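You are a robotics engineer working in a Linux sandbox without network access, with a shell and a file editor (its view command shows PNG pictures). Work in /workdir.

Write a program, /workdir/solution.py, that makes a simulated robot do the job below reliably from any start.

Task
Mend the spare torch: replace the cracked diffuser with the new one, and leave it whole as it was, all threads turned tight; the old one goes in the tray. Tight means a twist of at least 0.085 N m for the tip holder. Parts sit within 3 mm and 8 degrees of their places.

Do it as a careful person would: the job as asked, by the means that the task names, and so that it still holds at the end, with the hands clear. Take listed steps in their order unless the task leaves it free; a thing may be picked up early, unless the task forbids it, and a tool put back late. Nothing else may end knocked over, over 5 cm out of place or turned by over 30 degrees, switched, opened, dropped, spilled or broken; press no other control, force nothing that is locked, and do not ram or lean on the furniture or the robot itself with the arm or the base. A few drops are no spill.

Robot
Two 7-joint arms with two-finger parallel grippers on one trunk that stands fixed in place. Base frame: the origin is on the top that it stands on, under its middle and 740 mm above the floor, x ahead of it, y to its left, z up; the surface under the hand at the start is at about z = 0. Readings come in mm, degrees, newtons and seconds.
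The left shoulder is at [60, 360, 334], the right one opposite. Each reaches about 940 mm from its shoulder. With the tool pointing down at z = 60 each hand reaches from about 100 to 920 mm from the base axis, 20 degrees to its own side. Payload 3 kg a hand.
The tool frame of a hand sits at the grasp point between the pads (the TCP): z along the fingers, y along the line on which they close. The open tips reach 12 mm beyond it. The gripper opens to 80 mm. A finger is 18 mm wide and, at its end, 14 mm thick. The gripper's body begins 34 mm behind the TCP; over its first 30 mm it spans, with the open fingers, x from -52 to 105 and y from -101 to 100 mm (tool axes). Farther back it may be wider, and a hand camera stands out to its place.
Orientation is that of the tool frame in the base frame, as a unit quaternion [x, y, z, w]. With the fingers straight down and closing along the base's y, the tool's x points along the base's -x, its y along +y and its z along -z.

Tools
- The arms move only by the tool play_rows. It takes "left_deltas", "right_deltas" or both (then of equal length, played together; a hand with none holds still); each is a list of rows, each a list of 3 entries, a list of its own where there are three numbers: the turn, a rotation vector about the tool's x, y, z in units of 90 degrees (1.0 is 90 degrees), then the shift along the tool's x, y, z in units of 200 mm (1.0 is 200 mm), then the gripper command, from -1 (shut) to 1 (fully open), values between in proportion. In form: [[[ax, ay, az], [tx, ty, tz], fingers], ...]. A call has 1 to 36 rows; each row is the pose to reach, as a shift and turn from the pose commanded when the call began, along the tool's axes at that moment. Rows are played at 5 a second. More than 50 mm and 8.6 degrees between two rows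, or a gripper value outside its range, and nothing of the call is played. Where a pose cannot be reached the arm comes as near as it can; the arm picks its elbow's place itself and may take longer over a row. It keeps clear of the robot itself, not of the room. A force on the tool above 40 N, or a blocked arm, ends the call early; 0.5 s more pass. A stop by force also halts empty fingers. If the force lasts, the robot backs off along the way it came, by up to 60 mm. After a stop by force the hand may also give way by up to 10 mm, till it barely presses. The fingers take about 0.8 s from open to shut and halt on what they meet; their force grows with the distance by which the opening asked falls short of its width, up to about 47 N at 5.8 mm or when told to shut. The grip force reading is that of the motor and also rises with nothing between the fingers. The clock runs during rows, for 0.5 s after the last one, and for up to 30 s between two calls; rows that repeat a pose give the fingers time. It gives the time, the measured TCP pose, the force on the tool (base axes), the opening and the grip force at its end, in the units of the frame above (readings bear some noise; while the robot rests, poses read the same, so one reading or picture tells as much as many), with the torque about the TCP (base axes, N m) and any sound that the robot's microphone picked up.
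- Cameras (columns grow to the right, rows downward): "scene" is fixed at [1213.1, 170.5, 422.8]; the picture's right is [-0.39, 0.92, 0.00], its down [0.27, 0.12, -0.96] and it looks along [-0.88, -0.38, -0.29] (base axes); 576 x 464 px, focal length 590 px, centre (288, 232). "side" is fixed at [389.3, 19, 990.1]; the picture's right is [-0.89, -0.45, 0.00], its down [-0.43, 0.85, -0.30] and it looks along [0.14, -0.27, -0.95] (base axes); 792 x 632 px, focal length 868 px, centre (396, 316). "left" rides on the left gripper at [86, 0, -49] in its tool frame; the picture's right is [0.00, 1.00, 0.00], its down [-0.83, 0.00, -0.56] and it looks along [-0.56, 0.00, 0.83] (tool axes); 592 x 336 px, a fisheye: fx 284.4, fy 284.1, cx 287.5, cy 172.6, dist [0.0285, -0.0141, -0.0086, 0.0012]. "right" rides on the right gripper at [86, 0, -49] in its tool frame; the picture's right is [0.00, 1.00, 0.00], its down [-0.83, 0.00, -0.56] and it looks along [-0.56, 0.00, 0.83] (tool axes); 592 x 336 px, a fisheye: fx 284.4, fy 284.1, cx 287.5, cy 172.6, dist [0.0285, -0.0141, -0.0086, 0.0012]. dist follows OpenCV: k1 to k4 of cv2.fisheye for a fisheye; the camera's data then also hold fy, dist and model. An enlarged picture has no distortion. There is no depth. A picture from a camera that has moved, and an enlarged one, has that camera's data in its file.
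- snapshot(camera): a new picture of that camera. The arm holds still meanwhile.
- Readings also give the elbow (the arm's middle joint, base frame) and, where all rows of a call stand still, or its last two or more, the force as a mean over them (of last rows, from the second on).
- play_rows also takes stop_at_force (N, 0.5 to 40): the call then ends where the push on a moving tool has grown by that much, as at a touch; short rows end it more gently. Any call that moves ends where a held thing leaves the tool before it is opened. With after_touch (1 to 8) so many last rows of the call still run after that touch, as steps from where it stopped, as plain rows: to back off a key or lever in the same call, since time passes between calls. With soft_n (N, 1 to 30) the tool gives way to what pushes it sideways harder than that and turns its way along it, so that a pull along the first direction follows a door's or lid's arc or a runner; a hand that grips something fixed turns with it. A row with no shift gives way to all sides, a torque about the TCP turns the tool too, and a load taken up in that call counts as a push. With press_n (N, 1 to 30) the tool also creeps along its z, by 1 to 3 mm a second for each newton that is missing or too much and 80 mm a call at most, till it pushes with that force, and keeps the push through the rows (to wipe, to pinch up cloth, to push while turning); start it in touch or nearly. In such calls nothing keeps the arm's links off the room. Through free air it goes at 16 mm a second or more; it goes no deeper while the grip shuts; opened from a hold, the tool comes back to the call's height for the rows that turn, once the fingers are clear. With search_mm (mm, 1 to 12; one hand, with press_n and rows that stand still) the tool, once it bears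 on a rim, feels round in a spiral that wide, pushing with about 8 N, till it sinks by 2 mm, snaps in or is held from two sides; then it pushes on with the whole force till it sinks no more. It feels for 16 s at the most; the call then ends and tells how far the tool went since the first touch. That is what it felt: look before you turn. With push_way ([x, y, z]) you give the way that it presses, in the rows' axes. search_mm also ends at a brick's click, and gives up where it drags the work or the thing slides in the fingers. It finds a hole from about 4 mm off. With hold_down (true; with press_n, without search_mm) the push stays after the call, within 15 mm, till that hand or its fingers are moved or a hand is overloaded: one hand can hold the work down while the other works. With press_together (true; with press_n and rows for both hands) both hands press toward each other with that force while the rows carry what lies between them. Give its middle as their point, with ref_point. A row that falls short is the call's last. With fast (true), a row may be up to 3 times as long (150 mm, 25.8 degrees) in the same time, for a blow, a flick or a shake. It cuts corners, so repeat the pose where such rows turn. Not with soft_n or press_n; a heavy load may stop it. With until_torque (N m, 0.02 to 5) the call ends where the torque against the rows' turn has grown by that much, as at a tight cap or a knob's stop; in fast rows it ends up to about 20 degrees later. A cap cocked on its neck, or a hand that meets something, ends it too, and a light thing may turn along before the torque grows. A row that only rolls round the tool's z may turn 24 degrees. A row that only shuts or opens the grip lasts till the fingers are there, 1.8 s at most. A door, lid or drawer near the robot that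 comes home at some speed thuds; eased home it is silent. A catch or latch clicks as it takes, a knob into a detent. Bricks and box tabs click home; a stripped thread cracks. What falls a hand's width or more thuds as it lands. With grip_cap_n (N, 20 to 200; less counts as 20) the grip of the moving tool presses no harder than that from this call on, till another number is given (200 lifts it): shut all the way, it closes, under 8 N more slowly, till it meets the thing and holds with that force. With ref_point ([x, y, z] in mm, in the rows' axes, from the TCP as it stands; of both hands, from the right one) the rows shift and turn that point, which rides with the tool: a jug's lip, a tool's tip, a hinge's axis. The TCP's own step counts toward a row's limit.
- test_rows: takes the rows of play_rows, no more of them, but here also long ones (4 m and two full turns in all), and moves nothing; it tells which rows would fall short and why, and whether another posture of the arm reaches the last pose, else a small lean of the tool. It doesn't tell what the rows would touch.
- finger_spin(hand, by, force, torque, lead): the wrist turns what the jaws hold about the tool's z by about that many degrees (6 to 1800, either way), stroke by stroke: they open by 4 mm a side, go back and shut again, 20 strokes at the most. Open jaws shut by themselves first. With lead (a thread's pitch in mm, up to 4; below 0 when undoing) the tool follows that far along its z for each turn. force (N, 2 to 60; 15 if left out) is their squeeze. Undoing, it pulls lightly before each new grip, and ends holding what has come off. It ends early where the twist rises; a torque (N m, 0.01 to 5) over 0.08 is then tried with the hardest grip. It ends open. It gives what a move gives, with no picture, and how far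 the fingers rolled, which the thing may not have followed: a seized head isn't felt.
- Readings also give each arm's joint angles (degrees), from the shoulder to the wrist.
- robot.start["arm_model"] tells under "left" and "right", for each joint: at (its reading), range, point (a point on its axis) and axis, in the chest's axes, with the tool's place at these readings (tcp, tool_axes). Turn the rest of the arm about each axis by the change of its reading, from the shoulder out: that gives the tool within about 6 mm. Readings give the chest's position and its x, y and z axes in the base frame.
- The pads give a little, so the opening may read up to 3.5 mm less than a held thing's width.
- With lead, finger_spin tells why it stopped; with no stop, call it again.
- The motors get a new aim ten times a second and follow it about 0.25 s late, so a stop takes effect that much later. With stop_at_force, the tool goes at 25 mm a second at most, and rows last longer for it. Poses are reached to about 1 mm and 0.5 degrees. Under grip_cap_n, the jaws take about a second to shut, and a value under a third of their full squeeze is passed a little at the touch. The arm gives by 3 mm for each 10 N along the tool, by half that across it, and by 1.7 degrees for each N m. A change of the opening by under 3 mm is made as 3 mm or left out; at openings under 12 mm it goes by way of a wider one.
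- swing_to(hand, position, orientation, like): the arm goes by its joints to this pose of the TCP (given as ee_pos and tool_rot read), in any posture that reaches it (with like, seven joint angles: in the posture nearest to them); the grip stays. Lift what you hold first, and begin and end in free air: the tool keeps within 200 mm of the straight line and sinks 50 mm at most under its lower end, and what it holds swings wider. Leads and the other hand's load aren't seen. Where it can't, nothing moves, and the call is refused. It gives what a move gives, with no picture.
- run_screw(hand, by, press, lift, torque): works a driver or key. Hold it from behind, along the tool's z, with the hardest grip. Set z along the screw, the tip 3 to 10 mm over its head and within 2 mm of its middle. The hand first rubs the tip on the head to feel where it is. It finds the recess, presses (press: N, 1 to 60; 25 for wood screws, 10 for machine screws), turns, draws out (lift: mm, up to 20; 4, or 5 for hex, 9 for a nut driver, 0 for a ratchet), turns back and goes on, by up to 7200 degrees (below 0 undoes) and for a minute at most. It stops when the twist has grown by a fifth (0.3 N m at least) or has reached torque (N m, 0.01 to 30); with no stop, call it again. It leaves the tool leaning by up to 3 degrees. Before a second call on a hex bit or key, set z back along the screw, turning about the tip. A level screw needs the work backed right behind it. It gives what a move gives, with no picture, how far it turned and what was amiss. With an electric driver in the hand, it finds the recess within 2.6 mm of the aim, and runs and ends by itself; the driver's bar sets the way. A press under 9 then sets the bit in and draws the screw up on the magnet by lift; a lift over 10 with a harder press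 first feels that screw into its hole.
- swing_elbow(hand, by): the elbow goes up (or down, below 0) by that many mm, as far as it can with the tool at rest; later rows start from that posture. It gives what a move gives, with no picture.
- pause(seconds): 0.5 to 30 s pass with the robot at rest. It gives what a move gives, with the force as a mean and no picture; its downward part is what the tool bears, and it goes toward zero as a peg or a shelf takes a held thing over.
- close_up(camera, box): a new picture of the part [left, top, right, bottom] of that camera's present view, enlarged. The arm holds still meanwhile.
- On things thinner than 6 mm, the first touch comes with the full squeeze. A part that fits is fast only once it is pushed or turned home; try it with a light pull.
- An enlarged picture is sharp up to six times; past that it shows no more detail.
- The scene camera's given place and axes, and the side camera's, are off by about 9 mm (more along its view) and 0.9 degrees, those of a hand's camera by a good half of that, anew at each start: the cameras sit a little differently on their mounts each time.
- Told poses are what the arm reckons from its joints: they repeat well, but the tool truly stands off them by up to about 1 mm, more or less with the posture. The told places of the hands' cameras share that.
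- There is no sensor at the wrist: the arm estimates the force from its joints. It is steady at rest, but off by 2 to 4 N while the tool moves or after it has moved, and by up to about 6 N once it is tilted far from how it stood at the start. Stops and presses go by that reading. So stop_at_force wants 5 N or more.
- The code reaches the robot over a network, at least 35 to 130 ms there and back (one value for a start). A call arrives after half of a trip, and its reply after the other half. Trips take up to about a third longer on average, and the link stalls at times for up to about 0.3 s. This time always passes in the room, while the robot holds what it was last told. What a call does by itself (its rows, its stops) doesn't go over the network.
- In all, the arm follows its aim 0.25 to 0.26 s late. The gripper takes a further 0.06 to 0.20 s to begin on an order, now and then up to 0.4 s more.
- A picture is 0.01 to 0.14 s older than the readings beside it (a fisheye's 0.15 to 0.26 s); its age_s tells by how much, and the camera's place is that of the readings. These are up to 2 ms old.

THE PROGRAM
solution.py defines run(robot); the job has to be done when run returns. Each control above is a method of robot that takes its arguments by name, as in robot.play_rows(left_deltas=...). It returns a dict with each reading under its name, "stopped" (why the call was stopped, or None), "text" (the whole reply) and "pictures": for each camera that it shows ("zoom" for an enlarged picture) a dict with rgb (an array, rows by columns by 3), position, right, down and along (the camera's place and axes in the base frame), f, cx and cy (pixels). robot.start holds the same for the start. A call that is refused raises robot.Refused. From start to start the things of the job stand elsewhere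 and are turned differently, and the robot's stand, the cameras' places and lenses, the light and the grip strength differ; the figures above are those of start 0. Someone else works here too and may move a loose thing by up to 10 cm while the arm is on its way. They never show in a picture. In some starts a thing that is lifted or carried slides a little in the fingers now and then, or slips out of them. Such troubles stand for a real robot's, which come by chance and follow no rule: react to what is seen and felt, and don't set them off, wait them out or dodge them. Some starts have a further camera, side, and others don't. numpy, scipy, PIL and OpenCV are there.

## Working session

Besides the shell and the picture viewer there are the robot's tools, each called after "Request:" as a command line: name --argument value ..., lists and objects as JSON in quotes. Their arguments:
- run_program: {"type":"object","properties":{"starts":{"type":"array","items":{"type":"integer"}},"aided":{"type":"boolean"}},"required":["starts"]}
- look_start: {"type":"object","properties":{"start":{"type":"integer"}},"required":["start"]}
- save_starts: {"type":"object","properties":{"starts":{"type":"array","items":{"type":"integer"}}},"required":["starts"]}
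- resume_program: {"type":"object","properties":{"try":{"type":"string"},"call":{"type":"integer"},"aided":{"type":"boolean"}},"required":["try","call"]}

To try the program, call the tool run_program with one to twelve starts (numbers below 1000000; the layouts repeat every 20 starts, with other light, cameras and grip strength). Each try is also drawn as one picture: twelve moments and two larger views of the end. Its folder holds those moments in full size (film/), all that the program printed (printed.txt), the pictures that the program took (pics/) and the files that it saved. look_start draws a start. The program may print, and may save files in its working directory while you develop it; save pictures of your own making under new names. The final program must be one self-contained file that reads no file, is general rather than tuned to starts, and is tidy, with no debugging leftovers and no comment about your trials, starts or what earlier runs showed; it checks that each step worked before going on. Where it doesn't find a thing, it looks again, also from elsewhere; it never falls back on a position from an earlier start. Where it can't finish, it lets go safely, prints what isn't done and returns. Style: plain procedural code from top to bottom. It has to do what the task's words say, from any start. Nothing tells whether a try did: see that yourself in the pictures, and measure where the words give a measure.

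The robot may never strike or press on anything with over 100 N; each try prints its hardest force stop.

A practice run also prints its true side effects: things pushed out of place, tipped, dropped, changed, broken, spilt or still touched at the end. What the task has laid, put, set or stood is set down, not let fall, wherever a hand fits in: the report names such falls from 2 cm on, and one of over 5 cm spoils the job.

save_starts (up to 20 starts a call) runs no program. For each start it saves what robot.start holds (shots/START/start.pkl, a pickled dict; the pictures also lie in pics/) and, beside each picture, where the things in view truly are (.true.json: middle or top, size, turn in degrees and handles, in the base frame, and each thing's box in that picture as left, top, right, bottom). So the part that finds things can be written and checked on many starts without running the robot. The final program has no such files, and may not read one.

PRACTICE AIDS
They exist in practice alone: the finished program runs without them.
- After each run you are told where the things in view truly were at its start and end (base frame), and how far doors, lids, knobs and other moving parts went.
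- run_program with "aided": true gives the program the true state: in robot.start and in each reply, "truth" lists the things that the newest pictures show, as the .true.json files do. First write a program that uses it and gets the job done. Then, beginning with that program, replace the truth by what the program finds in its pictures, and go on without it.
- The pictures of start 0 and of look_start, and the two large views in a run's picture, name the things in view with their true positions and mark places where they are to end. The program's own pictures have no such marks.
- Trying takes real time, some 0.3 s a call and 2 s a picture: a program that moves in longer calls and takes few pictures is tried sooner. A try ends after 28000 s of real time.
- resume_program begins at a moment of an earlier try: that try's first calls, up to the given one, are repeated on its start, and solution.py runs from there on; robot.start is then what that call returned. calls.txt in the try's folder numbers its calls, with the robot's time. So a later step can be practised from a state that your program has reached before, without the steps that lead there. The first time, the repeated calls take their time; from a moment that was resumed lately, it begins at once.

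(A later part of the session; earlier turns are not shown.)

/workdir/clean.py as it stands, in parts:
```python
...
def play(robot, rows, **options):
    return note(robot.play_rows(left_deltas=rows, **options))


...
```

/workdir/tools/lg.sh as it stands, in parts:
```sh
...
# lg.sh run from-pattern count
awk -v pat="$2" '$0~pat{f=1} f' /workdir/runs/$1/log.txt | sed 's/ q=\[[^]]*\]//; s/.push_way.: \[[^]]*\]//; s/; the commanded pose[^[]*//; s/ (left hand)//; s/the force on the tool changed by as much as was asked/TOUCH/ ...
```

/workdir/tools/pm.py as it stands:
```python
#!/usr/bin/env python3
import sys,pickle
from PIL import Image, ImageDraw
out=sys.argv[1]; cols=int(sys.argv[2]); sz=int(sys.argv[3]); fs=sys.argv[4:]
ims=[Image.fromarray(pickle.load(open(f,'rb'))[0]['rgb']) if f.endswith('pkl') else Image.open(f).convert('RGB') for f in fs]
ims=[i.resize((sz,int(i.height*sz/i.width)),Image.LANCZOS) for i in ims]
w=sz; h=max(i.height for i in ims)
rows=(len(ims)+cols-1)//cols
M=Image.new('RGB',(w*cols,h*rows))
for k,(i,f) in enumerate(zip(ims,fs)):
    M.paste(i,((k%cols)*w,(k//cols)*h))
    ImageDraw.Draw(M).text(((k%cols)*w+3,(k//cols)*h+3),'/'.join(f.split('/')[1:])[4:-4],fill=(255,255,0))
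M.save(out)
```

```bash
cd /workdir; awk '/PRACTICE DROP/{n++} n>=2' runs/029_start7/log.txt | sed 's/; the commanded pose[^[]*//; s/ (left hand)//; s/the force on the tool changed by as much as was asked/TOUCH/; s/play_rows //; s/ Tz=[^ ]*//' | awk '/> put_on/{f=1} f' | grep -v "   fit" | cut -c1-250 | head -120
```

```text
> put_on ['new'] t=873.0 call=295
> locate ['new'] t=873.0 call=295
  #296 t=876.6 p=[425.4, -89.9, 160.2] yaw=-89.9 z=[0.24 0.08] F=[-0.6, -0.8, 1.6] o=35.9 g=0.1 q=[73, 20, -22, 121, 11, 41, -47]   
  #299 t=880.4 p=[425.5, -90.3, 249.5] yaw=-89.9 z=[-0.32  0.16] F=[-0.7, -0.2, 1.7] o=35.9 g=0.0 q=[73, 12, -23, 117, 6, 52, -43]   
  #300 t=882.3 p=[394.9, 19.8, 330.0] yaw=-90.0 z=[0.41 0.08] F=[-0.9, -0.7, 0.5] o=35.9 g=0.0 q=[75, -14, -28, 132, -8, 60, -38]   
   wide146
  #303 t=886.3 p=[410.7, -121.8, 329.8] yaw=-90.0 z=[-0.08  0.08] F=[0.1, 1.3, 1.2] o=35.9 g=0.1 q=[76, 9, -24, 108, 4, 64, -39]   
  #304 t=888.9 p=[411.2, -121.2, 165.2] yaw=-90.0 z=[-0.16  0.  ] F=[-0.3, -0.4, 0.1] o=35.9 g=0.1 q=[75, 22, -22, 117, 12, 43, -44]   
  #307 t=894.7 p=[411.1, -121.8, 165.5] yaw=-0.0 z=[0.   0.11] F=[-0.8, 0.9, 1.8] o=35.9 g=0.0 q=[90, 26, -37, 116, 22, 45, 39]   
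  #310 t=917.0 p=[407.3, -61.5, 164.8] yaw=-90.2 z=[ 0.24 -0.41] F=[-0.1, 0.4, 0.3] o=35.9 g=0.0 q=[75, 15, -25, 128, 10, 38, -47]   
  #313 t=922.9 p=[407.9, -60.8, 165.3] yaw=-0.1 z=[-0.23  0.  ] F=[0.4, 1.1, 0.7] o=35.9 g=0.2 q=[90, 18, -39, 127, 18, 40, 38]   
  #316 t=946.2 p=[553.4, -60.7, 165.6] yaw=-89.8 z=[-0.16  0.32] F=[-0.7, -0.1, 0.8] o=35.9 g=0.0 q=[60, 30, -21, 104, 14, 49, -58]   
  #319 t=952.3 p=[553.2, -61.4, 165.3] yaw=-0.1 z=[-0.   -0.11] F=[-1.6, 0.0, 0.8] o=35.9 g=0.0 q=[73, 34, -37, 104, 26, 51, 24]   
  #322 t=973.8 p=[552.8, -61.6, 250.3] yaw=-0.1 z=[0.   0.34] F=[0.1, 0.1, 1.7] o=35.9 g=0.1 q=[77, 28, -42, 100, 21, 60, 28]   
  #323 t=977.4 p=[545.6, -110.0, 329.8] yaw=-89.8 z=[ 0.24 -0.08] F=[-0.1, 0.7, 1.7] o=35.9 g=0.0 q=[66, 25, -26, 88, 11, 70, -52]   
   wide165
  #326 t=981.7 p=[414.4, -115.9, 330.2] yaw=-90.3 z=[-0.16 -0.32] F=[-0.1, -0.1, 1.3] o=35.9 g=0.1 q=[75, 8, -22, 109, 4, 63, -40]   
  #327 t=984.3 p=[415.3, -116.5, 165.1] yaw=-89.8 z=[0.08 0.08] F=[-0.5, 0.4, 0.6] o=35.9 g=0.0 q=[76, 22, -24, 117, 13, 43, -45]   
  #330 t=990.3 p=[414.5, -116.7, 164.7] yaw=0.1 z=[-0.11 -0.  ] F=[-0.7, -0.7, 0.4] o=35.9 g=0.1 q=[89, 26, -37, 117, 22, 45, 39]   
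  #333 t=1012.8 p=[407.6, -61.9, 165.6] yaw=-89.9 z=[0.08 0.24] F=[-0.9, -0.4, 1.0] o=35.9 g=0.2 q=[75, 15, -25, 128, 10, 39, -46]   
  #336 t=1018.4 p=[405.8, -61.5, 165.3] yaw=-0.0 z=[ 0.11 -0.11] F=[-0.2, 0.2, 0.6] o=35.9 g=0.2 q=[90, 17, -39, 128, 17, 40, 39]   
  #339 t=1040.8 p=[552.3, -117.7, 164.2] yaw=-90.1 z=[-0.16 -0.16] F=[0.1, 0.5, 0.8] o=35.9 g=0.0 q=[61, 36, -20, 94, 15, 52, -55]   
  #342 t=1046.8 p=[552.2, -117.7, 165.9] yaw=-0.0 z=[-0.11  0.23] F=[-1.1, -0.1, 1.7] o=35.9 g=0.0 q=[74, 41, -36, 93, 28, 56, 28]   
  #345 t=1067.2 p=[552.0, -117.2, 250.0] yaw=-0.0 z=[0.   0.11] F=[-0.6, 0.0, 1.0] o=35.9 g=0.1 q=[75, 34, -38, 90, 23, 64, 31]   
  #346 t=1069.9 p=[315.1, -90.1, 329.7] yaw=-0.0 z=[ 0.11 -0.11] F=[0.2, -0.1, 0.0] o=35.9 g=0.1 q=[100, -6, -38, 125, -5, 60, 64]   
   wide184
  #349 t=1076.2 p=[427.0, -113.0, 329.4] yaw=-90.0 z=[-0.08  0.08] F=[-0.8, 0.6, 0.1] o=35.9 g=0.1 q=[92, 12, -42, 107, 9, 64, -44]   
  #350 t=1078.9 p=[426.7, -112.9, 164.6] yaw=-89.8 z=[0. 0.] F=[-1.1, 0.1, 1.0] o=35.9 g=0.0 q=[88, 26, -37, 116, 22, 45, -52]   
  #353 t=1085.0 p=[426.4, -112.8, 165.0] yaw=-0.2 z=[ 0.11 -0.23] F=[0.2, 0.8, 1.0] o=35.9 g=0.0 q=[102, 33, -53, 115, 35, 49, 29]   
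  #356 t=1107.8 p=[408.8, -62.3, 165.7] yaw=-90.0 z=[-0.16  0.  ] F=[-1.2, -0.1, 0.6] o=35.9 g=0.1 q=[91, 18, -41, 127, 19, 40, -53]   
  #359 t=1113.7 p=[407.9, -61.7, 165.8] yaw=0.1 z=[0.46 0.  ] F=[-0.3, 0.1, 0.2] o=35.9 g=0.1 q=[107, 25, -57, 126, 31, 43, 30]   
  #362 t=1133.5 p=[554.9, -116.9, 163.8] yaw=-90.1 z=[-0.49  0.16] F=[-0.1, 0.4, 1.6] o=35.9 g=0.1 q=[70, 40, -32, 92, 25, 55, -60]   
  #365 t=1139.2 p=[554.4, -118.4, 165.3] yaw=-0.0 z=[-0.11  0.  ] F=[-0.6, 0.5, 0.2] o=35.9 g=0.0 q=[81, 46, -47, 92, 38, 59, 23]   
  #368 t=1158.1 p=[554.0, -118.1, 250.6] yaw=-0.1 z=[-0.11  0.  ] F=[0.0, -0.4, 1.9] o=35.9 g=0.0 q=[84, 40, -51, 89, 33, 67, 26]   
  #369 t=1164.1 p=[489.3, -36.6, 323.3] yaw=-166.8 z=[0.44 0.17] F=[0.8, 0.0, 0.7] o=35.9 g=0.1 q=[75, 8, -34, 112, 4, 62, -127]   
  #370 t=1165.5 p=[484.9, -30.1, 330.5] yaw=179.7 z=[-0.23 -0.11] F=[-0.5, 0.2, 0.6] o=35.9 g=0.0 q=[74, 6, -32, 112, 4, 63, -140]   
   wide203
  #373 t=1171.4 p=[416.7, -116.5, 329.7] yaw=-89.8 z=[0.08 0.08] F=[-0.3, 0.1, 0.6] o=35.9 g=0.2 q=[86, 10, -35, 108, 6, 64, -41]   
  #374 t=1174.0 p=[416.0, -115.2, 165.1] yaw=-90.0 z=[0.08 0.08] F=[0.7, 0.1, 0.5] o=35.9 g=0.1 q=[84, 24, -32, 117, 18, 44, -49]   
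  #377 t=1180.0 p=[416.2, -116.3, 165.0] yaw=-0.3 z=[ 0.23 -0.23] F=[-0.6, 0.2, -0.2] o=35.9 g=0.1 q=[98, 29, -47, 116, 29, 46, 34]   
  #380 t=1201.8 p=[406.6, -60.7, 165.2] yaw=-89.8 z=[-0.    0.16] F=[0.1, 0.1, 1.1] o=35.9 g=0.2 q=[86, 16, -35, 128, 15, 40, -50]   
  #383 t=1208.0 p=[406.0, -60.4, 165.1] yaw=-0.0 z=[-0.11  0.11] F=[-0.3, -0.1, 1.5] o=35.9 g=0.0 q=[101, 21, -51, 127, 25, 42, 33]   
  #386 t=1228.9 p=[553.8, -117.0, 165.5] yaw=-89.8 z=[-0.24 -0.08] F=[-1.0, 0.3, 0.6] o=35.9 g=0.1 q=[67, 38, -28, 93, 21, 54, -58]   
  #389 t=1234.9 p=[553.6, -117.1, 165.3] yaw=-0.2 z=[ 0.23 -0.  ] F=[0.3, -0.1, 0.7] o=35.9 g=0.1 q=[79, 44, -43, 93, 34, 57, 25]   
  #392 t=1254.8 p=[553.7, -117.0, 249.7] yaw=-0.2 z=[-0.12 -0.23] F=[0.5, 0.2, 0.5] o=35.9 g=0.0 q=[81, 38, -47, 90, 30, 66, 27]   
  #393 t=1258.4 p=[304.9, -150.3, 330.3] yaw=-90.1 z=[-0.08  0.08] F=[0.1, 1.0, 1.6] o=35.9 g=0.1 q=[100, 4, -36, 115, 3, 62, -28]   
   wide222
  #396 t=1262.4 p=[423.6, -113.5, 330.1] yaw=-90.0 z=[-0.24  0.08] F=[-0.4, -0.1, 0.4] o=35.9 g=0.0 q=[93, 12, -43, 108, 9, 64, -44]   
  #397 t=1265.1 p=[424.9, -112.7, 165.4] yaw=-90.0 z=[0.32 0.16] F=[0.0, -0.4, 1.0] o=35.9 g=0.0 q=[88, 26, -37, 116, 21, 45, -52]   
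  #400 t=1271.0 p=[424.2, -113.5, 165.2] yaw=0.1 z=[ 0.   -0.23] F=[-0.6, 0.4, 0.1] o=35.9 g=0.1 q=[102, 33, -53, 115, 35, 49, 30]   
  #403 t=1288.1 p=[553.3, -116.9, 165.4] yaw=-90.0 z=[-0.16  0.32] F=[-1.0, 0.4, 0.2] o=35.9 g=0.0 q=[71, 40, -33, 93, 25, 55, -60]   
  #406 t=1293.6 p=[553.6, -116.9, 164.9] yaw=-0.2 z=[ 0.11 -0.46] F=[-1.1, 0.5, 0.6] o=35.9 g=0.0 q=[81, 45, -47, 93, 38, 58, 23]   
  #409 t=1309.1 p=[553.2, -59.8, 165.7] yaw=-89.8 z=[-0.    0.16] F=[0.0, 0.4, -0.2] o=35.9 g=0.1 q=[71, 34, -35, 104, 24, 50, -64]   
  #412 t=1314.7 p=[553.1, -60.3, 165.5] yaw=0.3 z=[0.11 0.  ] F=[0.3, 0.4, -0.1] o=35.9 g=0.1 q=[84, 41, -50, 102, 38, 55, 18]   
  #415 t=1329.3 p=[425.0, -89.6, 165.7] yaw=-90.3 z=[-0.24 -0.08] F=[0.2, 0.5, 0.1] o=35.9 g=0.1 q=[88, 23, -38, 120, 20, 43, -53]   
  #416 t=1330.4 p=[425.3, -90.0, 159.6] yaw=-89.8 z=[0.08 0.08] F=[-0.4, -0.1, 2.1] o=35.9 g=0.0 q=[87, 24, -37, 120, 21, 43, -53]   
< locate new [ 422.48 -110.91    7.68] [0. 0. 1.]
> pick_up ['new'] t=1330.4 call=418
  test every row is in reach
  #420 t=1335.3 p=[422.1, -110.1, 160.6] yaw=-90.1 z=[ 0.18 36.85] F=[-0.2, -0.4, 1.1] o=35.9 g=0.1 q=[88, 48, -39, 84, 4, 88, -40]   
  #421 t=1341.3 p=[422.9, -111.4, 59.2] yaw=-90.2 z=[ 0.21 36.71] F=[0.5, -0.9, 1.6] o=35.9 g=0.1 q=[85, 57, -35, 83, 7, 81, -38] {'stop_at_force': 8}  
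> recover [] t=1341.3 call=423
  #425 t=1345.6 p=[422.9, -111.4, 59.3] yaw=-90.2 z=[ 0.21 36.71] F=[0.5, -0.9, 1.6] o=35.9 g=0.1 q=[85, 57, -35, 83, 7, 81, -38]   
  #426 t=1347.4 p=[422.8, -111.5, 95.3] yaw=-90.2 z=[ 0.21 36.71] F=[1.3, -0.8, -0.3] o=35.9 g=0.1 q=[87, 54, -37, 84, 7, 83, -39]   
> locate ['new'] t=1347.4 call=426
  #427 t=1349.2 p=[423.4, -111.8, 159.9] yaw=-89.6 z=[-0.26 36.99] F=[-0.5, 0.2, -0.3] o=35.9 g=0.0 q=[88, 49, -39, 83, 5, 89, -40]   
  #428 t=1351.4 p=[425.2, -89.8, 160.3] yaw=-90.4 z=[-0.08  0.08] F=[0.7, -0.3, -0.1] o=35.9 g=0.1 q=[87, 24, -37, 120, 21, 43, -54]   
  #431 t=1355.1 p=[425.1, -89.2, 250.3] yaw=-90.4 z=[-0.08 -0.08] F=[-0.9, 0.2, 0.8] o=35.9 g=0.0 q=[92, 14, -43, 118, 12, 53, -48]   
  #432 t=1356.9 p=[394.4, 19.9, 329.1] yaw=-89.9 z=[ 0.08 -0.24] F=[-0.6, -0.8, 0.6] o=35.9 g=0.1 q=[90, -16, -42, 132, -12, 60, -35]   
   wide246
  #435 t=1360.6 p=[410.8, -121.5, 328.5] yaw=-89.9 z=[ 0.   -0.16] F=[0.0, 0.4, 0.2] o=35.9 g=0.0 q=[95, 11, -44, 108, 9, 64, -42]   
  #436 t=1363.3 p=[411.2, -120.5, 165.1] yaw=-89.8 z=[0. 0.] F=[-0.6, 0.3, 1.0] o=35.9 g=0.1 q=[89, 25, -37, 117, 21, 45, -50]   
  #439 t=1368.8 p=[411.0, -121.9, 165.3] yaw=-0.2 z=[0.34 0.11] F=[0.2, 0.0, 0.5] o=35.9 g=0.2 q=[104, 33, -53, 115, 34, 49, 31]   
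  #442 t=1383.9 p=[406.5, -61.4, 166.0] yaw=-90.0 z=[0. 0.] F=[-0.5, -0.8, 0.5] o=35.9 g=0.1 q=[92, 18, -41, 128, 18, 40, -52]   
  #445 t=1389.5 p=[407.0, -61.7, 165.7] yaw=0.1 z=[-0.11 -0.  ] F=[-0.9, 0.6, 0.1] o=35.9 g=0.1 q=[107, 25, -57, 126, 31, 44, 30]   
  #448 t=1404.5 p=[552.7, -61.3, 165.4] yaw=-90.2 z=[-0.41  0.08] F=[-0.8, 0.8, -1.0] o=35.9 g=0.1 q=[71, 34, -34, 103, 24, 51, -64]   
  #451 t=1410.0 p=[552.9, -61.4, 165.4] yaw=-0.1 z=[ 0.34 -0.  ] F=[-0.9, -0.4, 0.4] o=35.9 g=0.0 q=[84, 40, -50, 103, 37, 55, 18]   
  #454 t=1422.3 p=[553.2, -61.3, 249.5] yaw=-0.2 z=[-0.23  0.23] F=[0.5, 1.1, 0.5] o=35.9 g=0.1 q=[87, 34, -56, 100, 31, 63, 21]   
  #455 t=1425.9 p=[544.4, -109.7, 330.4] yaw=-89.8 z=[0.24 0.08] F=[-0.1, 0.5, -0.2] o=35.9 g=0.0 q=[77, 28, -41, 87, 19, 72, -57]   
   wide265
  #458 t=1429.7 p=[414.4, -117.5, 329.6] yaw=-89.8 z=[0.24 0.08] F=[0.0, -0.2, 0.5] o=35.9 g=0.1 q=[93, 11, -42, 108, 8, 64, -42]   
  #459 t=1432.3 p=[414.5, -117.6, 165.8] yaw=-89.8 z=[-0.24 -0.08] F=[0.2, 0.1, 1.9] o=35.9 g=0.2 q=[87, 25, -36, 117, 21, 45, -50]   
  #462 t=1437.9 p=[414.2, -116.5, 165.8] yaw=-0.2 z=[ 0.34 -0.23] F=[-0.2, 0.0, 0.1] o=35.9 g=0.1 q=[103, 32, -52, 116, 34, 48, 31]   
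  #465 t=1454.5 p=[406.5, -61.4, 165.8] yaw=-89.9 z=[-0.32 -0.  ] F=[0.5, -1.2, 0.4] o=35.9 g=0.1 q=[90, 18, -40, 127, 18, 40, -52]   
  #468 t=1460.1 p=[406.1, -61.9, 165.9] yaw=-0.2 z=[ 0.34 -0.12] F=[0.5, 0.0, 0.5] o=35.9 g=0.0 q=[106, 24, -56, 127, 30, 43, 30]   
  #471 t=1476.1 p=[552.7, -117.2, 164.6] yaw=-89.6 z=[-0.49  0.32] F=[0.2, -0.3, 1.2] o=35.9 g=0.0 q=[70, 40, -32, 93, 24, 55, -59]   
  #474 t=1481.8 p=[551.9, -116.8, 164.9] yaw=-0.3 z=[ 0.34 -0.12] F=[-0.3, -0.5, 0.7] o=35.9 g=0.0 q=[82, 45, -46, 93, 37, 58, 23]   
  #477 t=1496.1 p=[552.4, -117.3, 249.8] yaw=-0.3 z=[-0.12 -0.23] F=[-0.2, -0.9, 0.6] o=35.9 g=0.0 q=[83, 39, -50, 90, 32, 67, 26]   
  #478 t=1498.8 p=[314.9, -90.2, 331.0] yaw=0.3 z=[-0.11  0.11] F=[-0.7, -0.6, -0.9] o=35.9 g=0.0 q=[126, -11, -63, 124, -11, 61, 69]   
   wide284
  #481 t=1504.8 p=[427.8, -113.7, 331.2] yaw=-89.9 z=[-0.24  0.08] F=[0.1, -0.2, 0.7] o=35.9 g=0.1 q=[107, 17, -61, 107, 16, 66, -49]   
  #482 t=1507.4 p=[427.4, -112.7, 164.4] yaw=-89.8 z=[0.32 0.32] F=[-0.1, -0.1, 0.8] o=35.9 g=0.1 q=[98, 31, -48, 115, 31, 48, -58]   
  #485 t=1513.6 p=[427.1, -113.2, 165.6] yaw=-0.5 z=[ 0.23 -0.23] F=[-0.3, 0.0, 1.2] o=35.9 g=0.0 q=[109, 41, -62, 114, 46, 54, 23]   
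  #488 t=1529.6 p=[407.8, -61.6, 166.0] yaw=-89.7 z=[0. 0.] F=[-1.2, -0.3, -0.1] o=35.9 g=0.0 q=[104, 24, -54, 126, 28, 43, -59]   
  #491 t=1535.4 p=[408.3, -61.7, 165.7] yaw=-0.5 z=[-0.   -0.23] F=[-0.2, 0.8, 0.5] o=35.9 g=0.0 q=[116, 35, -68, 125, 44, 50, 20]   
  #494 t=1556.1 p=[555.6, -117.0, 164.9] yaw=-89.5 z=[-0.    0.16] F=[0.4, 0.1, 0.9] o=35.9 g=0.2 q=[79, 44, -43, 92, 34, 58, -65]   
  #497 t=1562.0 p=[554.4, -118.5, 165.4] yaw=-0.1 z=[-0.23  0.  ] F=[-0.3, -0.8, 0.7] o=35.9 g=0.0 q=[87, 52, -56, 91, 47, 64, 19]   
  #500 t=1576.2 p=[554.2, -118.3, 250.1] yaw=-0.2 z=[-0.11  0.34] F=[-1.4, -0.2, 0.6] o=35.9 g=0.0 q=[89, 47, -61, 88, 42, 72, 21]   
  #501 t=1582.2 p=[489.8, -36.5, 324.0] yaw=-167.1 z=[ 0.13 -0.1 ] F=[0.7, -0.4, 0.1] o=35.9 g=0.0 q=[87, 10, -46, 111, 8, 62, -130]   
  #502 t=1583.5 p=[484.9, -29.3, 329.0] yaw=180.0 z=[ 0.23 -0.11] F=[-0.4, 0.0, 0.7] o=35.9 g=0.1 q=[86, 7, -45, 113, 5, 62, -141]   
   wide303
  #505 t=1589.2 p=[416.0, -115.9, 329.5] yaw=-90.0 z=[0.   0.32] F=[0.1, 0.2, 1.2] o=35.9 g=0.0 q=[101, 13, -51, 108, 11, 64, -44]   
  #506 t=1591.8 p=[415.4, -116.7, 164.6] yaw=-90.2 z=[0. 0.] F=[-0.3, 0.3, 1.8] o=35.9 g=0.0 q=[94, 28, -43, 116, 26, 46, -54]   
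  #509 t=1597.9 p=[416.3, -116.2, 165.3] yaw=0.2 z=[ 0.   -0.23] F=[-0.4, 0.2, 1.0] o=35.9 g=0.0 q=[107, 36, -58, 115, 40, 51, 28]   
  #512 t=1616.3 p=[407.5, -60.4, 165.6] yaw=-90.2 z=[-0.   -0.16] F=[-0.1, -1.7, 0.2] o=35.9 g=0.0 q=[97, 20, -46, 127, 22, 41, -55]   
  #515 t=1621.9 p=[406.8, -60.3, 165.2] yaw=-0.1 z=[-0.23  0.11] F=[0.0, -0.1, 0.6] o=35.9 g=0.2 q=[112, 30, -63, 126, 37, 47, 25]   
  #518 t=1638.7 p=[553.9, -117.0, 165.6] yaw=-90.0 z=[0.08 0.24] F=[-0.6, -0.8, 0.8] o=35.9 g=0.0 q=[74, 41, -37, 93, 28, 56, -62]   
  #521 t=1644.4 p=[552.8, -117.7, 165.3] yaw=0.1 z=[ 0.11 -0.11] F=[-0.9, -1.0, 0.5] o=35.9 g=0.0 q=[85, 48, -51, 92, 42, 61, 21]   
  #524 t=1658.8 p=[553.2, -117.4, 250.6] yaw=-0.0 z=[ 0.11 -0.11] F=[0.6, 0.9, 0.3] o=35.9 g=0.0 q=[87, 43, -56, 89, 37, 69, 24]   
  #525 t=1662.4 p=[305.2, -150.0, 330.3] yaw=-90.3 z=[-0.32  0.16] F=[-0.8, -0.6, 0.4] o=35.9 g=0.2 q=[116, 6, -53, 114, 5, 63, -30]   
   wide322
  #528 t=1666.4 p=[423.6, -112.7, 330.4] yaw=-89.8 z=[ 0.08 -0.08] F=[-0.6, -1.0, 0.2] o=35.9 g=0.1 q=[105, 14, -57, 108, 14, 65, -47]   
  #529 t=1669.0 p=[424.1, -113.7, 164.9] yaw=-89.8 z=[0. 0.] F=[-0.3, -0.2, 0.8] o=35.9 g=0.1 q=[96, 30, -46, 116, 29, 47, -57]   
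  #532 t=1674.9 p=[423.9, -113.2, 165.0] yaw=-0.1 z=[-0.11  0.  ] F=[-1.2, -0.5, 0.1] o=35.9 g=0.2 q=[108, 39, -61, 114, 43, 53, 25]   
  #535 t=1692.3 p=[553.5, -116.3, 165.9] yaw=-90.2 z=[-0.08  0.08] F=[0.3, -0.8, 0.6] o=35.9 g=0.1 q=[78, 43, -41, 93, 32, 57, -64]   
  #538 t=1697.8 p=[553.1, -116.4, 165.8] yaw=0.3 z=[0.23 0.23] F=[-1.2, -0.9, 0.7] o=35.9 g=0.0 q=[86, 50, -54, 92, 45, 62, 20]   
  #541 t=1713.3 p=[553.9, -59.8, 165.7] yaw=-90.2 z=[ 0.24 -0.08] F=[-0.5, -1.0, 0.4] o=35.9 g=0.0 q=[78, 37, -43, 103, 31, 52, -69]   
  #544 t=1719.1 p=[553.3, -60.3, 165.4] yaw=-0.1 z=[0.   0.23] F=[-0.5, -0.5, 0.8] o=35.9 g=0.0 q=[89, 46, -57, 102, 44, 59, 14]   
  #547 t=1735.5 p=[425.0, -90.3, 165.9] yaw=-90.0 z=[-0.08 -0.08] F=[-0.2, -0.2, 0.0] o=35.9 g=0.0 q=[97, 26, -47, 120, 28, 45, -58]   
  #548 t=1736.5 p=[425.0, -89.1, 159.6] yaw=-89.8 z=[-0.16 -0.16] F=[-0.2, -1.0, 1.1] o=35.9 g=0.0 q=[96, 27, -47, 120, 28, 45, -58]   
```

```bash
cd /workdir; awk '/^  #54[89]/{f=1} f' runs/029_start7/log.txt | sed 's/; the commanded pose[^[]*//; s/ (left hand)//; s/the force on the tool changed by as much as was asked/TOUCH/; s/play_rows //; s/ Tz=[^ ]*//' | grep -v "   fit" | awk '/out of reach/{if(!s){s=NR}} {a[NR]=$0} END{for(i=s-22;i<s+16;i++)print a[i]}' | cut -c1-330; echo; grep -n -B3 -A2 "out of reach" runs/029_start18/log.txt | cut -c1-330; grep -n -B3 -A1 "passed its limit" runs/029_start7/log.txt | cut -c1-250
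```

```text
> locate ['new'] t=2137.4 call=691
  #692 t=2140.2 p=[342.7, -149.4, 165.3] yaw=-90.1 z=[ 0.25 24.13] F=[-0.6, -1.6, -0.8] o=34.8 g=0.1 q=[109, 45, -54, 99, 22, 76, -43]   
  #693 t=2141.8 p=[403.5, -127.2, 165.0] yaw=-90.0 z=[-0.08  0.08] F=[-0.3, -0.9, 0.0] o=34.8 g=0.1 q=[105, 34, -54, 115, 36, 50, -58]   
  #696 t=2147.3 p=[403.5, -127.1, 164.5] yaw=0.1 z=[-0.    0.11] F=[-0.3, -0.3, 0.2] o=34.8 g=0.1 q=[115, 45, -67, 114, 50, 58, 23]   
  #699 t=2159.6 p=[403.4, -126.7, 250.1] yaw=-0.0 z=[0.   0.11] F=[0.2, -1.2, 0.9] o=34.8 g=0.2 q=[121, 39, -76, 111, 43, 65, 27]   
  #700 t=2163.2 p=[395.4, 20.4, 329.1] yaw=-90.2 z=[-0.   -0.32] F=[-0.6, -0.8, 0.8] o=34.8 g=0.0 q=[153, 32, -114, 131, 32, 67, -69]   
   wide449
  #703 t=2168.2 p=[480.1, -275.2, 329.1] yaw=-90.0 z=[0.   0.16] F=[-1.7, -0.5, 0.5] o=34.8 g=0.0 q=[81, 56, -56, 48, 43, 91, -47]   
  #704 t=2170.8 p=[479.9, -276.1, 164.6] yaw=-90.0 z=[0.   0.16] F=[0.0, -0.4, 0.3] o=34.8 g=0.0 q=[86, 63, -52, 64, 47, 73, -52]   
  #707 t=2176.4 p=[480.0, -275.4, 165.3] yaw=0.2 z=[ 0.   -0.11] F=[-0.9, -0.8, 0.6] o=34.8 g=0.0 q=[90, 68, -62, 64, 57, 77, 35]   
< locate new [ 491.48 -268.42    9.42] [-0.94 -0.35 -0.01]
> pick_up ['new'] t=2176.4 call=709
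  test every row is in reach
  #711 t=2192.4 p=[480.8, -272.5, 164.9] yaw=68.8 z=[-13.39 -34.37] F=[-0.8, -0.3, 0.7] o=74.0 g=0.0 q=[87, 55, -51, 86, 91, 66, 74]   
  #712 t=2194.4 p=[481.8, -272.6, 62.6] yaw=68.8 z=[-13.39 -34.37] F=[-1.7, -0.8, 1.0] o=74.0 g=0.1 q=[82, 64, -44, 82, 97, 62, 68]   
  #715 t=2199.1 p=[480.9, -272.7, 16.6] yaw=68.8 z=[-13.39 -34.37] F=[-1.8, -1.3, 1.6] o=74.0 g=0.1 q=[81, 69, -42, 78, 100, 60, 66] {'stop_at_force': 7}  
  #716 t=2202.0 p=[481.6, -272.8, 16.4] yaw=68.7 z=[-13.29 -34.37] F=[-0.1, -2.2, 1.2] o=28.6 g=24.5 q=[81, 69, -42, 78, 100, 60, 66] {'grip_cap_n': 30}  
> recover [] t=2202.0 call=716
  #718 t=2204.9 p=[481.7, -272.8, 16.4] yaw=68.7 z=[-13.29 -34.37] F=[0.0, -2.1, 1.4] o=38.6 g=0.0 q=[81, 69, -42, 78, 100, 60, 66]   
  #719 t=2206.7 p=[481.0, -272.8, 52.8] yaw=68.7 z=[-13.29 -34.37] F=[-2.3, -1.0, 1.1] o=38.6 g=0.1 q=[83, 66, -45, 81, 98, 62, 68]   
> locate ['new'] t=2206.7 call=719
  #720 t=2208.9 p=[480.8, -272.4, 165.2] yaw=68.7 z=[-13.29 -34.37] F=[-1.1, -1.0, 0.6] o=35.6 g=0.0 q=[87, 55, -51, 86, 91, 66, 74]   
  #721 t=2213.1 p=[479.1, -269.8, 164.8] yaw=-1.4 z=[-21.6   -0.05] F=[0.2, -0.3, 0.6] o=35.6 g=0.0 q=[62, 77, -48, 25, 62, 102, 44]   ['left hand out of reach, approached as far as the arm can: row 15 (row 15: the arm is stretched; short by 3.0 mm and 7.0 degrees)']
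  #722 t=2218.9 p=[480.6, -271.6, 164.9] yaw=69.1 z=[-13.06 -34.58] F=[-1.2, -0.2, 1.4] o=35.6 g=0.0 q=[84, 52, -46, 86, 87, 62, 74]   
> recover [] t=2218.9 call=722
  #724 t=2221.6 p=[480.7, -271.5, 164.9] yaw=69.0 z=[-13.13 -34.5 ] F=[-1.2, -0.4, 1.6] o=35.6 g=0.2 q=[84, 52, -46, 86, 87, 63, 74]   
  #725 t=2223.4 p=[480.5, -272.6, 200.9] yaw=69.2 z=[-13.03 -34.57] F=[-1.2, -1.1, 1.1] o=35.6 g=0.2 q=[85, 49, -47, 87, 84, 64, 76]   
> locate ['new'] t=2223.4 call=725
  #726 t=2227.5 p=[479.5, -269.3, 200.5] yaw=4.1 z=[-23.04  -2.04] F=[-0.2, -1.9, 1.4] o=35.6 g=0.0 q=[60, 73, -42, 25, 58, 103, 50]   ['left hand out of reach, approached as far as the arm can: row 14 (row 14: the arm is stretched; short by 3.0 mm and 7.0 degrees)']
  #727 t=2233.4 p=[480.4, -272.3, 201.0] yaw=69.0 z=[-13.2  -34.74] F=[-1.1, -1.6, 1.3] o=35.6 g=0.1 q=[82, 47, -43, 87, 82, 62, 76]   
> recover [] t=2233.4 call=727
  #729 t=2236.0 p=[480.3, -272.3, 200.8] yaw=68.9 z=[-13.26 -34.66] F=[-1.1, -1.8, 1.2] o=35.6 g=0.1 q=[82, 47, -43, 87, 82, 62, 76]   
  #730 t=2237.8 p=[480.8, -273.0, 236.6] yaw=69.0 z=[-13.18 -34.62] F=[-2.0, -1.1, 1.4] o=35.6 g=0.1 q=[84, 45, -46, 86, 80, 64, 79]   
> locate ['new'] t=2237.8 call=730
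  #731 t=2241.6 p=[479.2, -269.9, 236.2] yaw=9.4 z=[-23.91  -4.1 ] F=[-0.3, -1.3, 1.1] o=35.6 g=0.2 q=[59, 70, -36, 25, 54, 104, 56]   ['left hand out of reach, approached as far as the arm can: row 13 (row 13: the arm is stretched; short by 3.0 mm and 7.0 degrees)']
  #732 t=2247.4 p=[480.9, -272.7, 237.0] yaw=69.3 z=[-12.95 -34.68] F=[-0.8, -1.2, 0.1] o=35.6 g=0.0 q=[80, 42, -39, 87, 75, 60, 80]   
> recover [] t=2247.4 call=732
  #734 t=2250.1 p=[481.0, -272.7, 236.4] yaw=69.2 z=[-12.99 -34.68] F=[-1.2, -1.7, 0.0] o=35.6 g=0.0 q=[80, 42, -39, 87, 75, 60, 80]   

459-  #348 play_rows t=825.6 p=[407.2, -251.4, 164.7] yaw=84.2 z=[0.83 9.98] F=[0.8, 0.2, 0.2] Tz=0.21 o=57.8 g=0.0 q=[105, 74, -77, 75, 62, 87, 119]   
460-  #349 play_rows t=831.6 p=[407.6, -250.6, 62.0] yaw=83.7 z=[ 0.95 10.05] F=[0.7, -1.2, 1.3] Tz=0.16 o=57.8 g=0.0 q=[104, 81, -71, 74, 66, 79, 119] {'stop_at_force': 8}  
461-   fit106 new (0, 0, 0, 0, 0, 0) -> [ 400.48 -259.04    8.35] ax [37.55 43.29] spin 18.6 match 0.81 (0.2s)
462:  #352 play_rows t=834.0 p=[407.8, -250.6, 59.9] yaw=83.7 z=[ 0.95 10.05] F=[0.1, -1.4, 0.9] Tz=0.18 o=57.8 g=0.0 q=[104, 81, -70, 74, 66, 79, 119] {'stop_at_force': 7}  ["left hand out of reach, approached as far as the arm can: row 2 (row 2: the arm would meet the robot's body; short by 6.0 mm and 0.0 degrees)"]
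463-  #353 play_rows t=837.0 p=[407.8, -250.6, 60.1] yaw=83.7 z=[ 0.95 10.05] F=[0.3, -1.5, 0.9] Tz=0.18 o=57.8 g=0.2 q=[104, 81, -70, 74, 66, 79, 119]   
464-> recover [] t=837.0 call=353
929-  #759 play_rows t=2315.5 p=[481.5, -273.4, 420.6] yaw=68.5 z=[-12.98 -34.43] F=[-2.0, -1.0, 1.5] Tz=0.16 o=35.6 g=0.0 q=[78, 32, -40, 76, 61, 71, 96]   
930-  #760 play_rows t=2317.3 p=[481.4, -273.1, 456.9] yaw=68.5 z=[-12.98 -34.43] F=[-0.9, -0.5, 0.5] Tz=0.02 o=35.6 g=0.0 q=[76, 32, -40, 71, 60, 74, 99]   
931-> locate ['new'] t=2317.3 call=760
932:  #761 play_rows t=2319.3 p=[495.8, -274.5, 458.3] yaw=51.8 z=[-19.56 -27.49] F=[-1.6, 0.4, 1.6] Tz=0.15 o=35.6 g=0.0 q=[62, 45, -34, 45, 59, 92, 92]  stopped in row 6 (left hand): the force on the tool passed its limit at 45 N (the readings are 
933-  #762 play_rows t=2325.2 p=[479.3, -272.6, 458.6] yaw=67.6 z=[-13.73 -33.6 ] F=[-0.5, -2.0, 2.0] Tz=0.05 o=35.6 g=0.1 q=[74, 32, -38, 69, 58, 75, 100]   
```

```bash
cd /workdir; awk '/PRACTICE DROP/{n++} n>=3' runs/029_start12/log.txt | awk '/press_n/{f=1} f' | grep "wide\|(18, 18\|> \|< " | cut -c1-150 | head -50; ls runs/029_start12/*wide.jpg | tail -5 | xargs python tools/pm.py /tmp/a.png 3 500
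```

```text
> recover [] t=843.1 call=331
> locate ['new'] t=847.5 call=334
   fit127 new (18, 18, 0, 0, 0, 0) -> [416.22 -56.73   0.  ] ax [0. 0.] spin 0.0 match 0.13 (1.0s)
   fit128 new (4.5, 3, 6, 8, 8, 0) -> [427.08 -65.27  13.71] ax [-54.21  18.53] spin 33.9 match 0.21 (2.0s)
   fit129 new (4.5, 3, 6, 8, 8, 0) -> [404.37 -57.51  13.34] ax [ 54.21 -18.53] spin 33.9 match 0.21 (2.0s)
   fit130 new (4.5, 3, 6, 8, 8, 0) -> [430.41 -62.     7.09] ax [-57.26   0.11] spin 1.1 match 0.20 (2.0s)
   fit131 new (4.5, 3, 6, 8, 8, 0) -> [406.42 -61.96   7.95] ax [57.26 -0.11] spin 1.1 match 0.20 (1.9s)
   fit132 new (9, 9, 12, 0, 0, 0) -> [410.37 -67.08 -16.49] ax [0. 0.] spin 0.0 match 0.16 (1.6s)
   wide133
   fit134 new (18, 18, 0, 0, 0, 0) -> [407.6  -51.58  10.  ] ax [0. 0.] spin 0.0 match 0.18 (0.8s)
   fit135 new (4.5, 3, 6, 8, 8, 0) -> [402.35 -61.67  22.9 ] ax [56.82 -7.38] spin 53.3 match 0.19 (1.5s)
   fit136 new (4.5, 3, 6, 8, 8, 0) -> [426.15 -64.76  23.08] ax [-56.82   7.38] spin 53.3 match 0.19 (1.0s)
   fit137 new (4.5, 3, 6, 8, 8, 0) -> [402.05 -58.25  25.94] ax [ 53.13 -19.51] spin 29.5 match 0.19 (1.2s)
   fit138 new (4.5, 3, 6, 8, 8, 0) -> [424.31 -66.42  29.68] ax [-53.13  19.51] spin 29.5 match 0.19 (1.6s)
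   fit139 new (9, 9, 12, 0, 0, 0) -> [403.56 -57.09   0.13] ax [0. 0.] spin 0.0 match 0.15 (1.6s)
   fit140 new (18, 18, 0, 0, 0, 0) -> [ 407.71 -107.64   10.  ] ax [0. 0.] spin 0.0 match 0.18 (0.7s)
   fit141 new (4.5, 3, 6, 8, 8, 0) -> [ 404.46 -117.58   17.56] ax [ 37.6  -42.84] spin 15.5 match 0.23 (2.2s)
   fit142 new (4.5, 3, 6, 8, 8, 0) -> [ 420.21 -135.53   20.02] ax [-37.6   42.84] spin 15.5 match 0.23 (2.1s)
   fit143 new (4.5, 3, 6, 8, 8, 0) -> [ 404.33 -122.56   15.67] ax [ 50.13 -21.96] spin 33.1 match 0.18 (1.9s)
   fit144 new (4.5, 3, 6, 8, 8, 0) -> [ 425.32 -131.76   22.78] ax [-50.13  21.96] spin 33.1 match 0.18 (2.1s)
   fit145 new (9, 9, 12, 0, 0, 0) -> [ 403.78 -113.89   -3.23] ax [0. 0.] spin 0.0 match 0.13 (1.9s)
   fit146 new (18, 18, 0, 0, 0, 0) -> [552.9  -51.58  10.  ] ax [0. 0.] spin 0.0 match 0.18 (0.9s)
   fit147 new (4.5, 3, 6, 8, 8, 0) -> [534.93 -64.56  15.21] ax [-13.64 -55.36] spin 56.8 match 0.23 (1.7s)
   fit148 new (4.5, 3, 6, 8, 8, 0) -> [529.22 -87.75  17.6 ] ax [13.64 55.36] spin 56.8 match 0.23 (1.5s)
   fit149 new (4.5, 3, 6, 8, 8, 0) -> [536.07 -74.44  11.07] ax [-22.69 -34.38] spin 38.9 match 0.35 (1.7s)
   fit150 new (4.5, 3, 6, 8, 8, 0) -> [526.56 -88.84  27.76] ax [22.69 34.38] spin 38.9 match 0.35 (1.5s)
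   fit151 new (9, 9, 12, 0, 0, 0) -> [548.84 -58.17  -1.22] ax [0. 0.] spin 0.0 match 0.15 (1.8s)
   wide152
   fit153 new (18, 18, 0, 0, 0, 0) -> [466.23 -36.35   0.  ] ax [0. 0.] spin 0.0 match 0.03 (0.8s)
   fit154 new (4.5, 3, 6, 8, 8, 0) -> [497.31 -70.14  11.71] ax [ 0.05 56.56] spin 30.4 match 0.13 (1.8s)
   fit155 new (4.5, 3, 6, 8, 8, 0) -> [497.33 -46.45   7.88] ax [ -0.05 -56.56] spin 30.4 match 0.13 (1.9s)
   fit156 new (4.5, 3, 6, 8, 8, 0) -> [498.38 -52.2   13.54] ax [  3.87 -45.68] spin 20.3 match 0.27 (1.8s)
   fit157 new (4.5, 3, 6, 8, 8, 0) -> [500.   -71.33  27.93] ax [-3.87 45.68] spin 20.3 match 0.27 (2.0s)
   fit158 new (9, 9, 12, 0, 0, 0) -> [465.92 -41.75  -6.24] ax [0. 0.] spin 0.0 match 0.04 (2.0s)
   fit159 new (18, 18, 0, 0, 0, 0) -> [407.64 -51.33  10.  ] ax [0. 0.] spin 0.0 match 0.18 (0.9s)
   fit160 new (4.5, 3, 6, 8, 8, 0) -> [425.09 -60.73  23.89] ax [-57.22  -1.29] spin 46.1 match 0.19 (1.9s)
   fit161 new (4.5, 3, 6, 8, 8, 0) -> [401.13 -61.27  25.03] ax [57.22  1.29] spin 46.1 match 0.19 (1.8s)
   fit162 new (4.5, 3, 6, 8, 8, 0) -> [405.95 -63.79  16.8 ] ax [ 52.76 -15.07] spin 35.0 match 0.19 (1.8s)
   fit163 new (4.5, 3, 6, 8, 8, 0) -> [428.05 -70.11  23.72] ax [-52.76  15.07] spin 35.0 match 0.19 (1.8s)
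   fit164 new (9, 9, 12, 0, 0, 0) -> [403.69 -57.9    0.76] ax [0. 0.] spin 0.0 match 0.15 (1.9s)
   fit165 new (18, 18, 0, 0, 0, 0) -> [ 403.6  -111.51   10.  ] ax [0. 0.] spin 0.0 match 0.17 (0.6s)
   fit166 new (4.5, 3, 6, 8, 8, 0) -> [ 407.42 -117.7    12.97] ax [ 36.1 -43.9] spin 9.5 match 0.27 (2.3s)
   fit167 new (4.5, 3, 6, 8, 8, 0) -> [ 422.54 -136.09   16.  ] ax [-36.1  43.9] spin 9.5 match 0.27 (2.0s)
   fit168 new (4.5, 3, 6, 8, 8, 0) -> [ 403.2  -117.94   22.43] ax [ 32.16 -46.93] spin 54.7 match 0.24 (1.8s)
   fit169 new (4.5, 3, 6, 8, 8, 0) -> [ 416.67 -137.6    25.28] ax [-32.16  46.93] spin 54.7 match 0.24 (1.8s)
   fit170 new (9, 9, 12, 0, 0, 0) -> [ 403.83 -114.04    4.63] ax [0. 0.] spin 0.0 match 0.14 (1.8s)
   wide171
   fit172 new (18, 18, 0, 0, 0, 0) -> [407.73 -51.72  10.  ] ax [0. 0.] spin 0.0 match 0.18 (0.7s)
   fit173 new (4.5, 3, 6, 8, 8, 0) -> [402.75 -62.33  17.44] ax [57.26  0.47] spin 41.8 match 0.17 (1.4s)
   fit174 new (4.5, 3, 6, 8, 8, 0) -> [426.73 -62.13  16.59] ax [-57.26  -0.47] spin 41.8 match 0.17 (1.5s)
```

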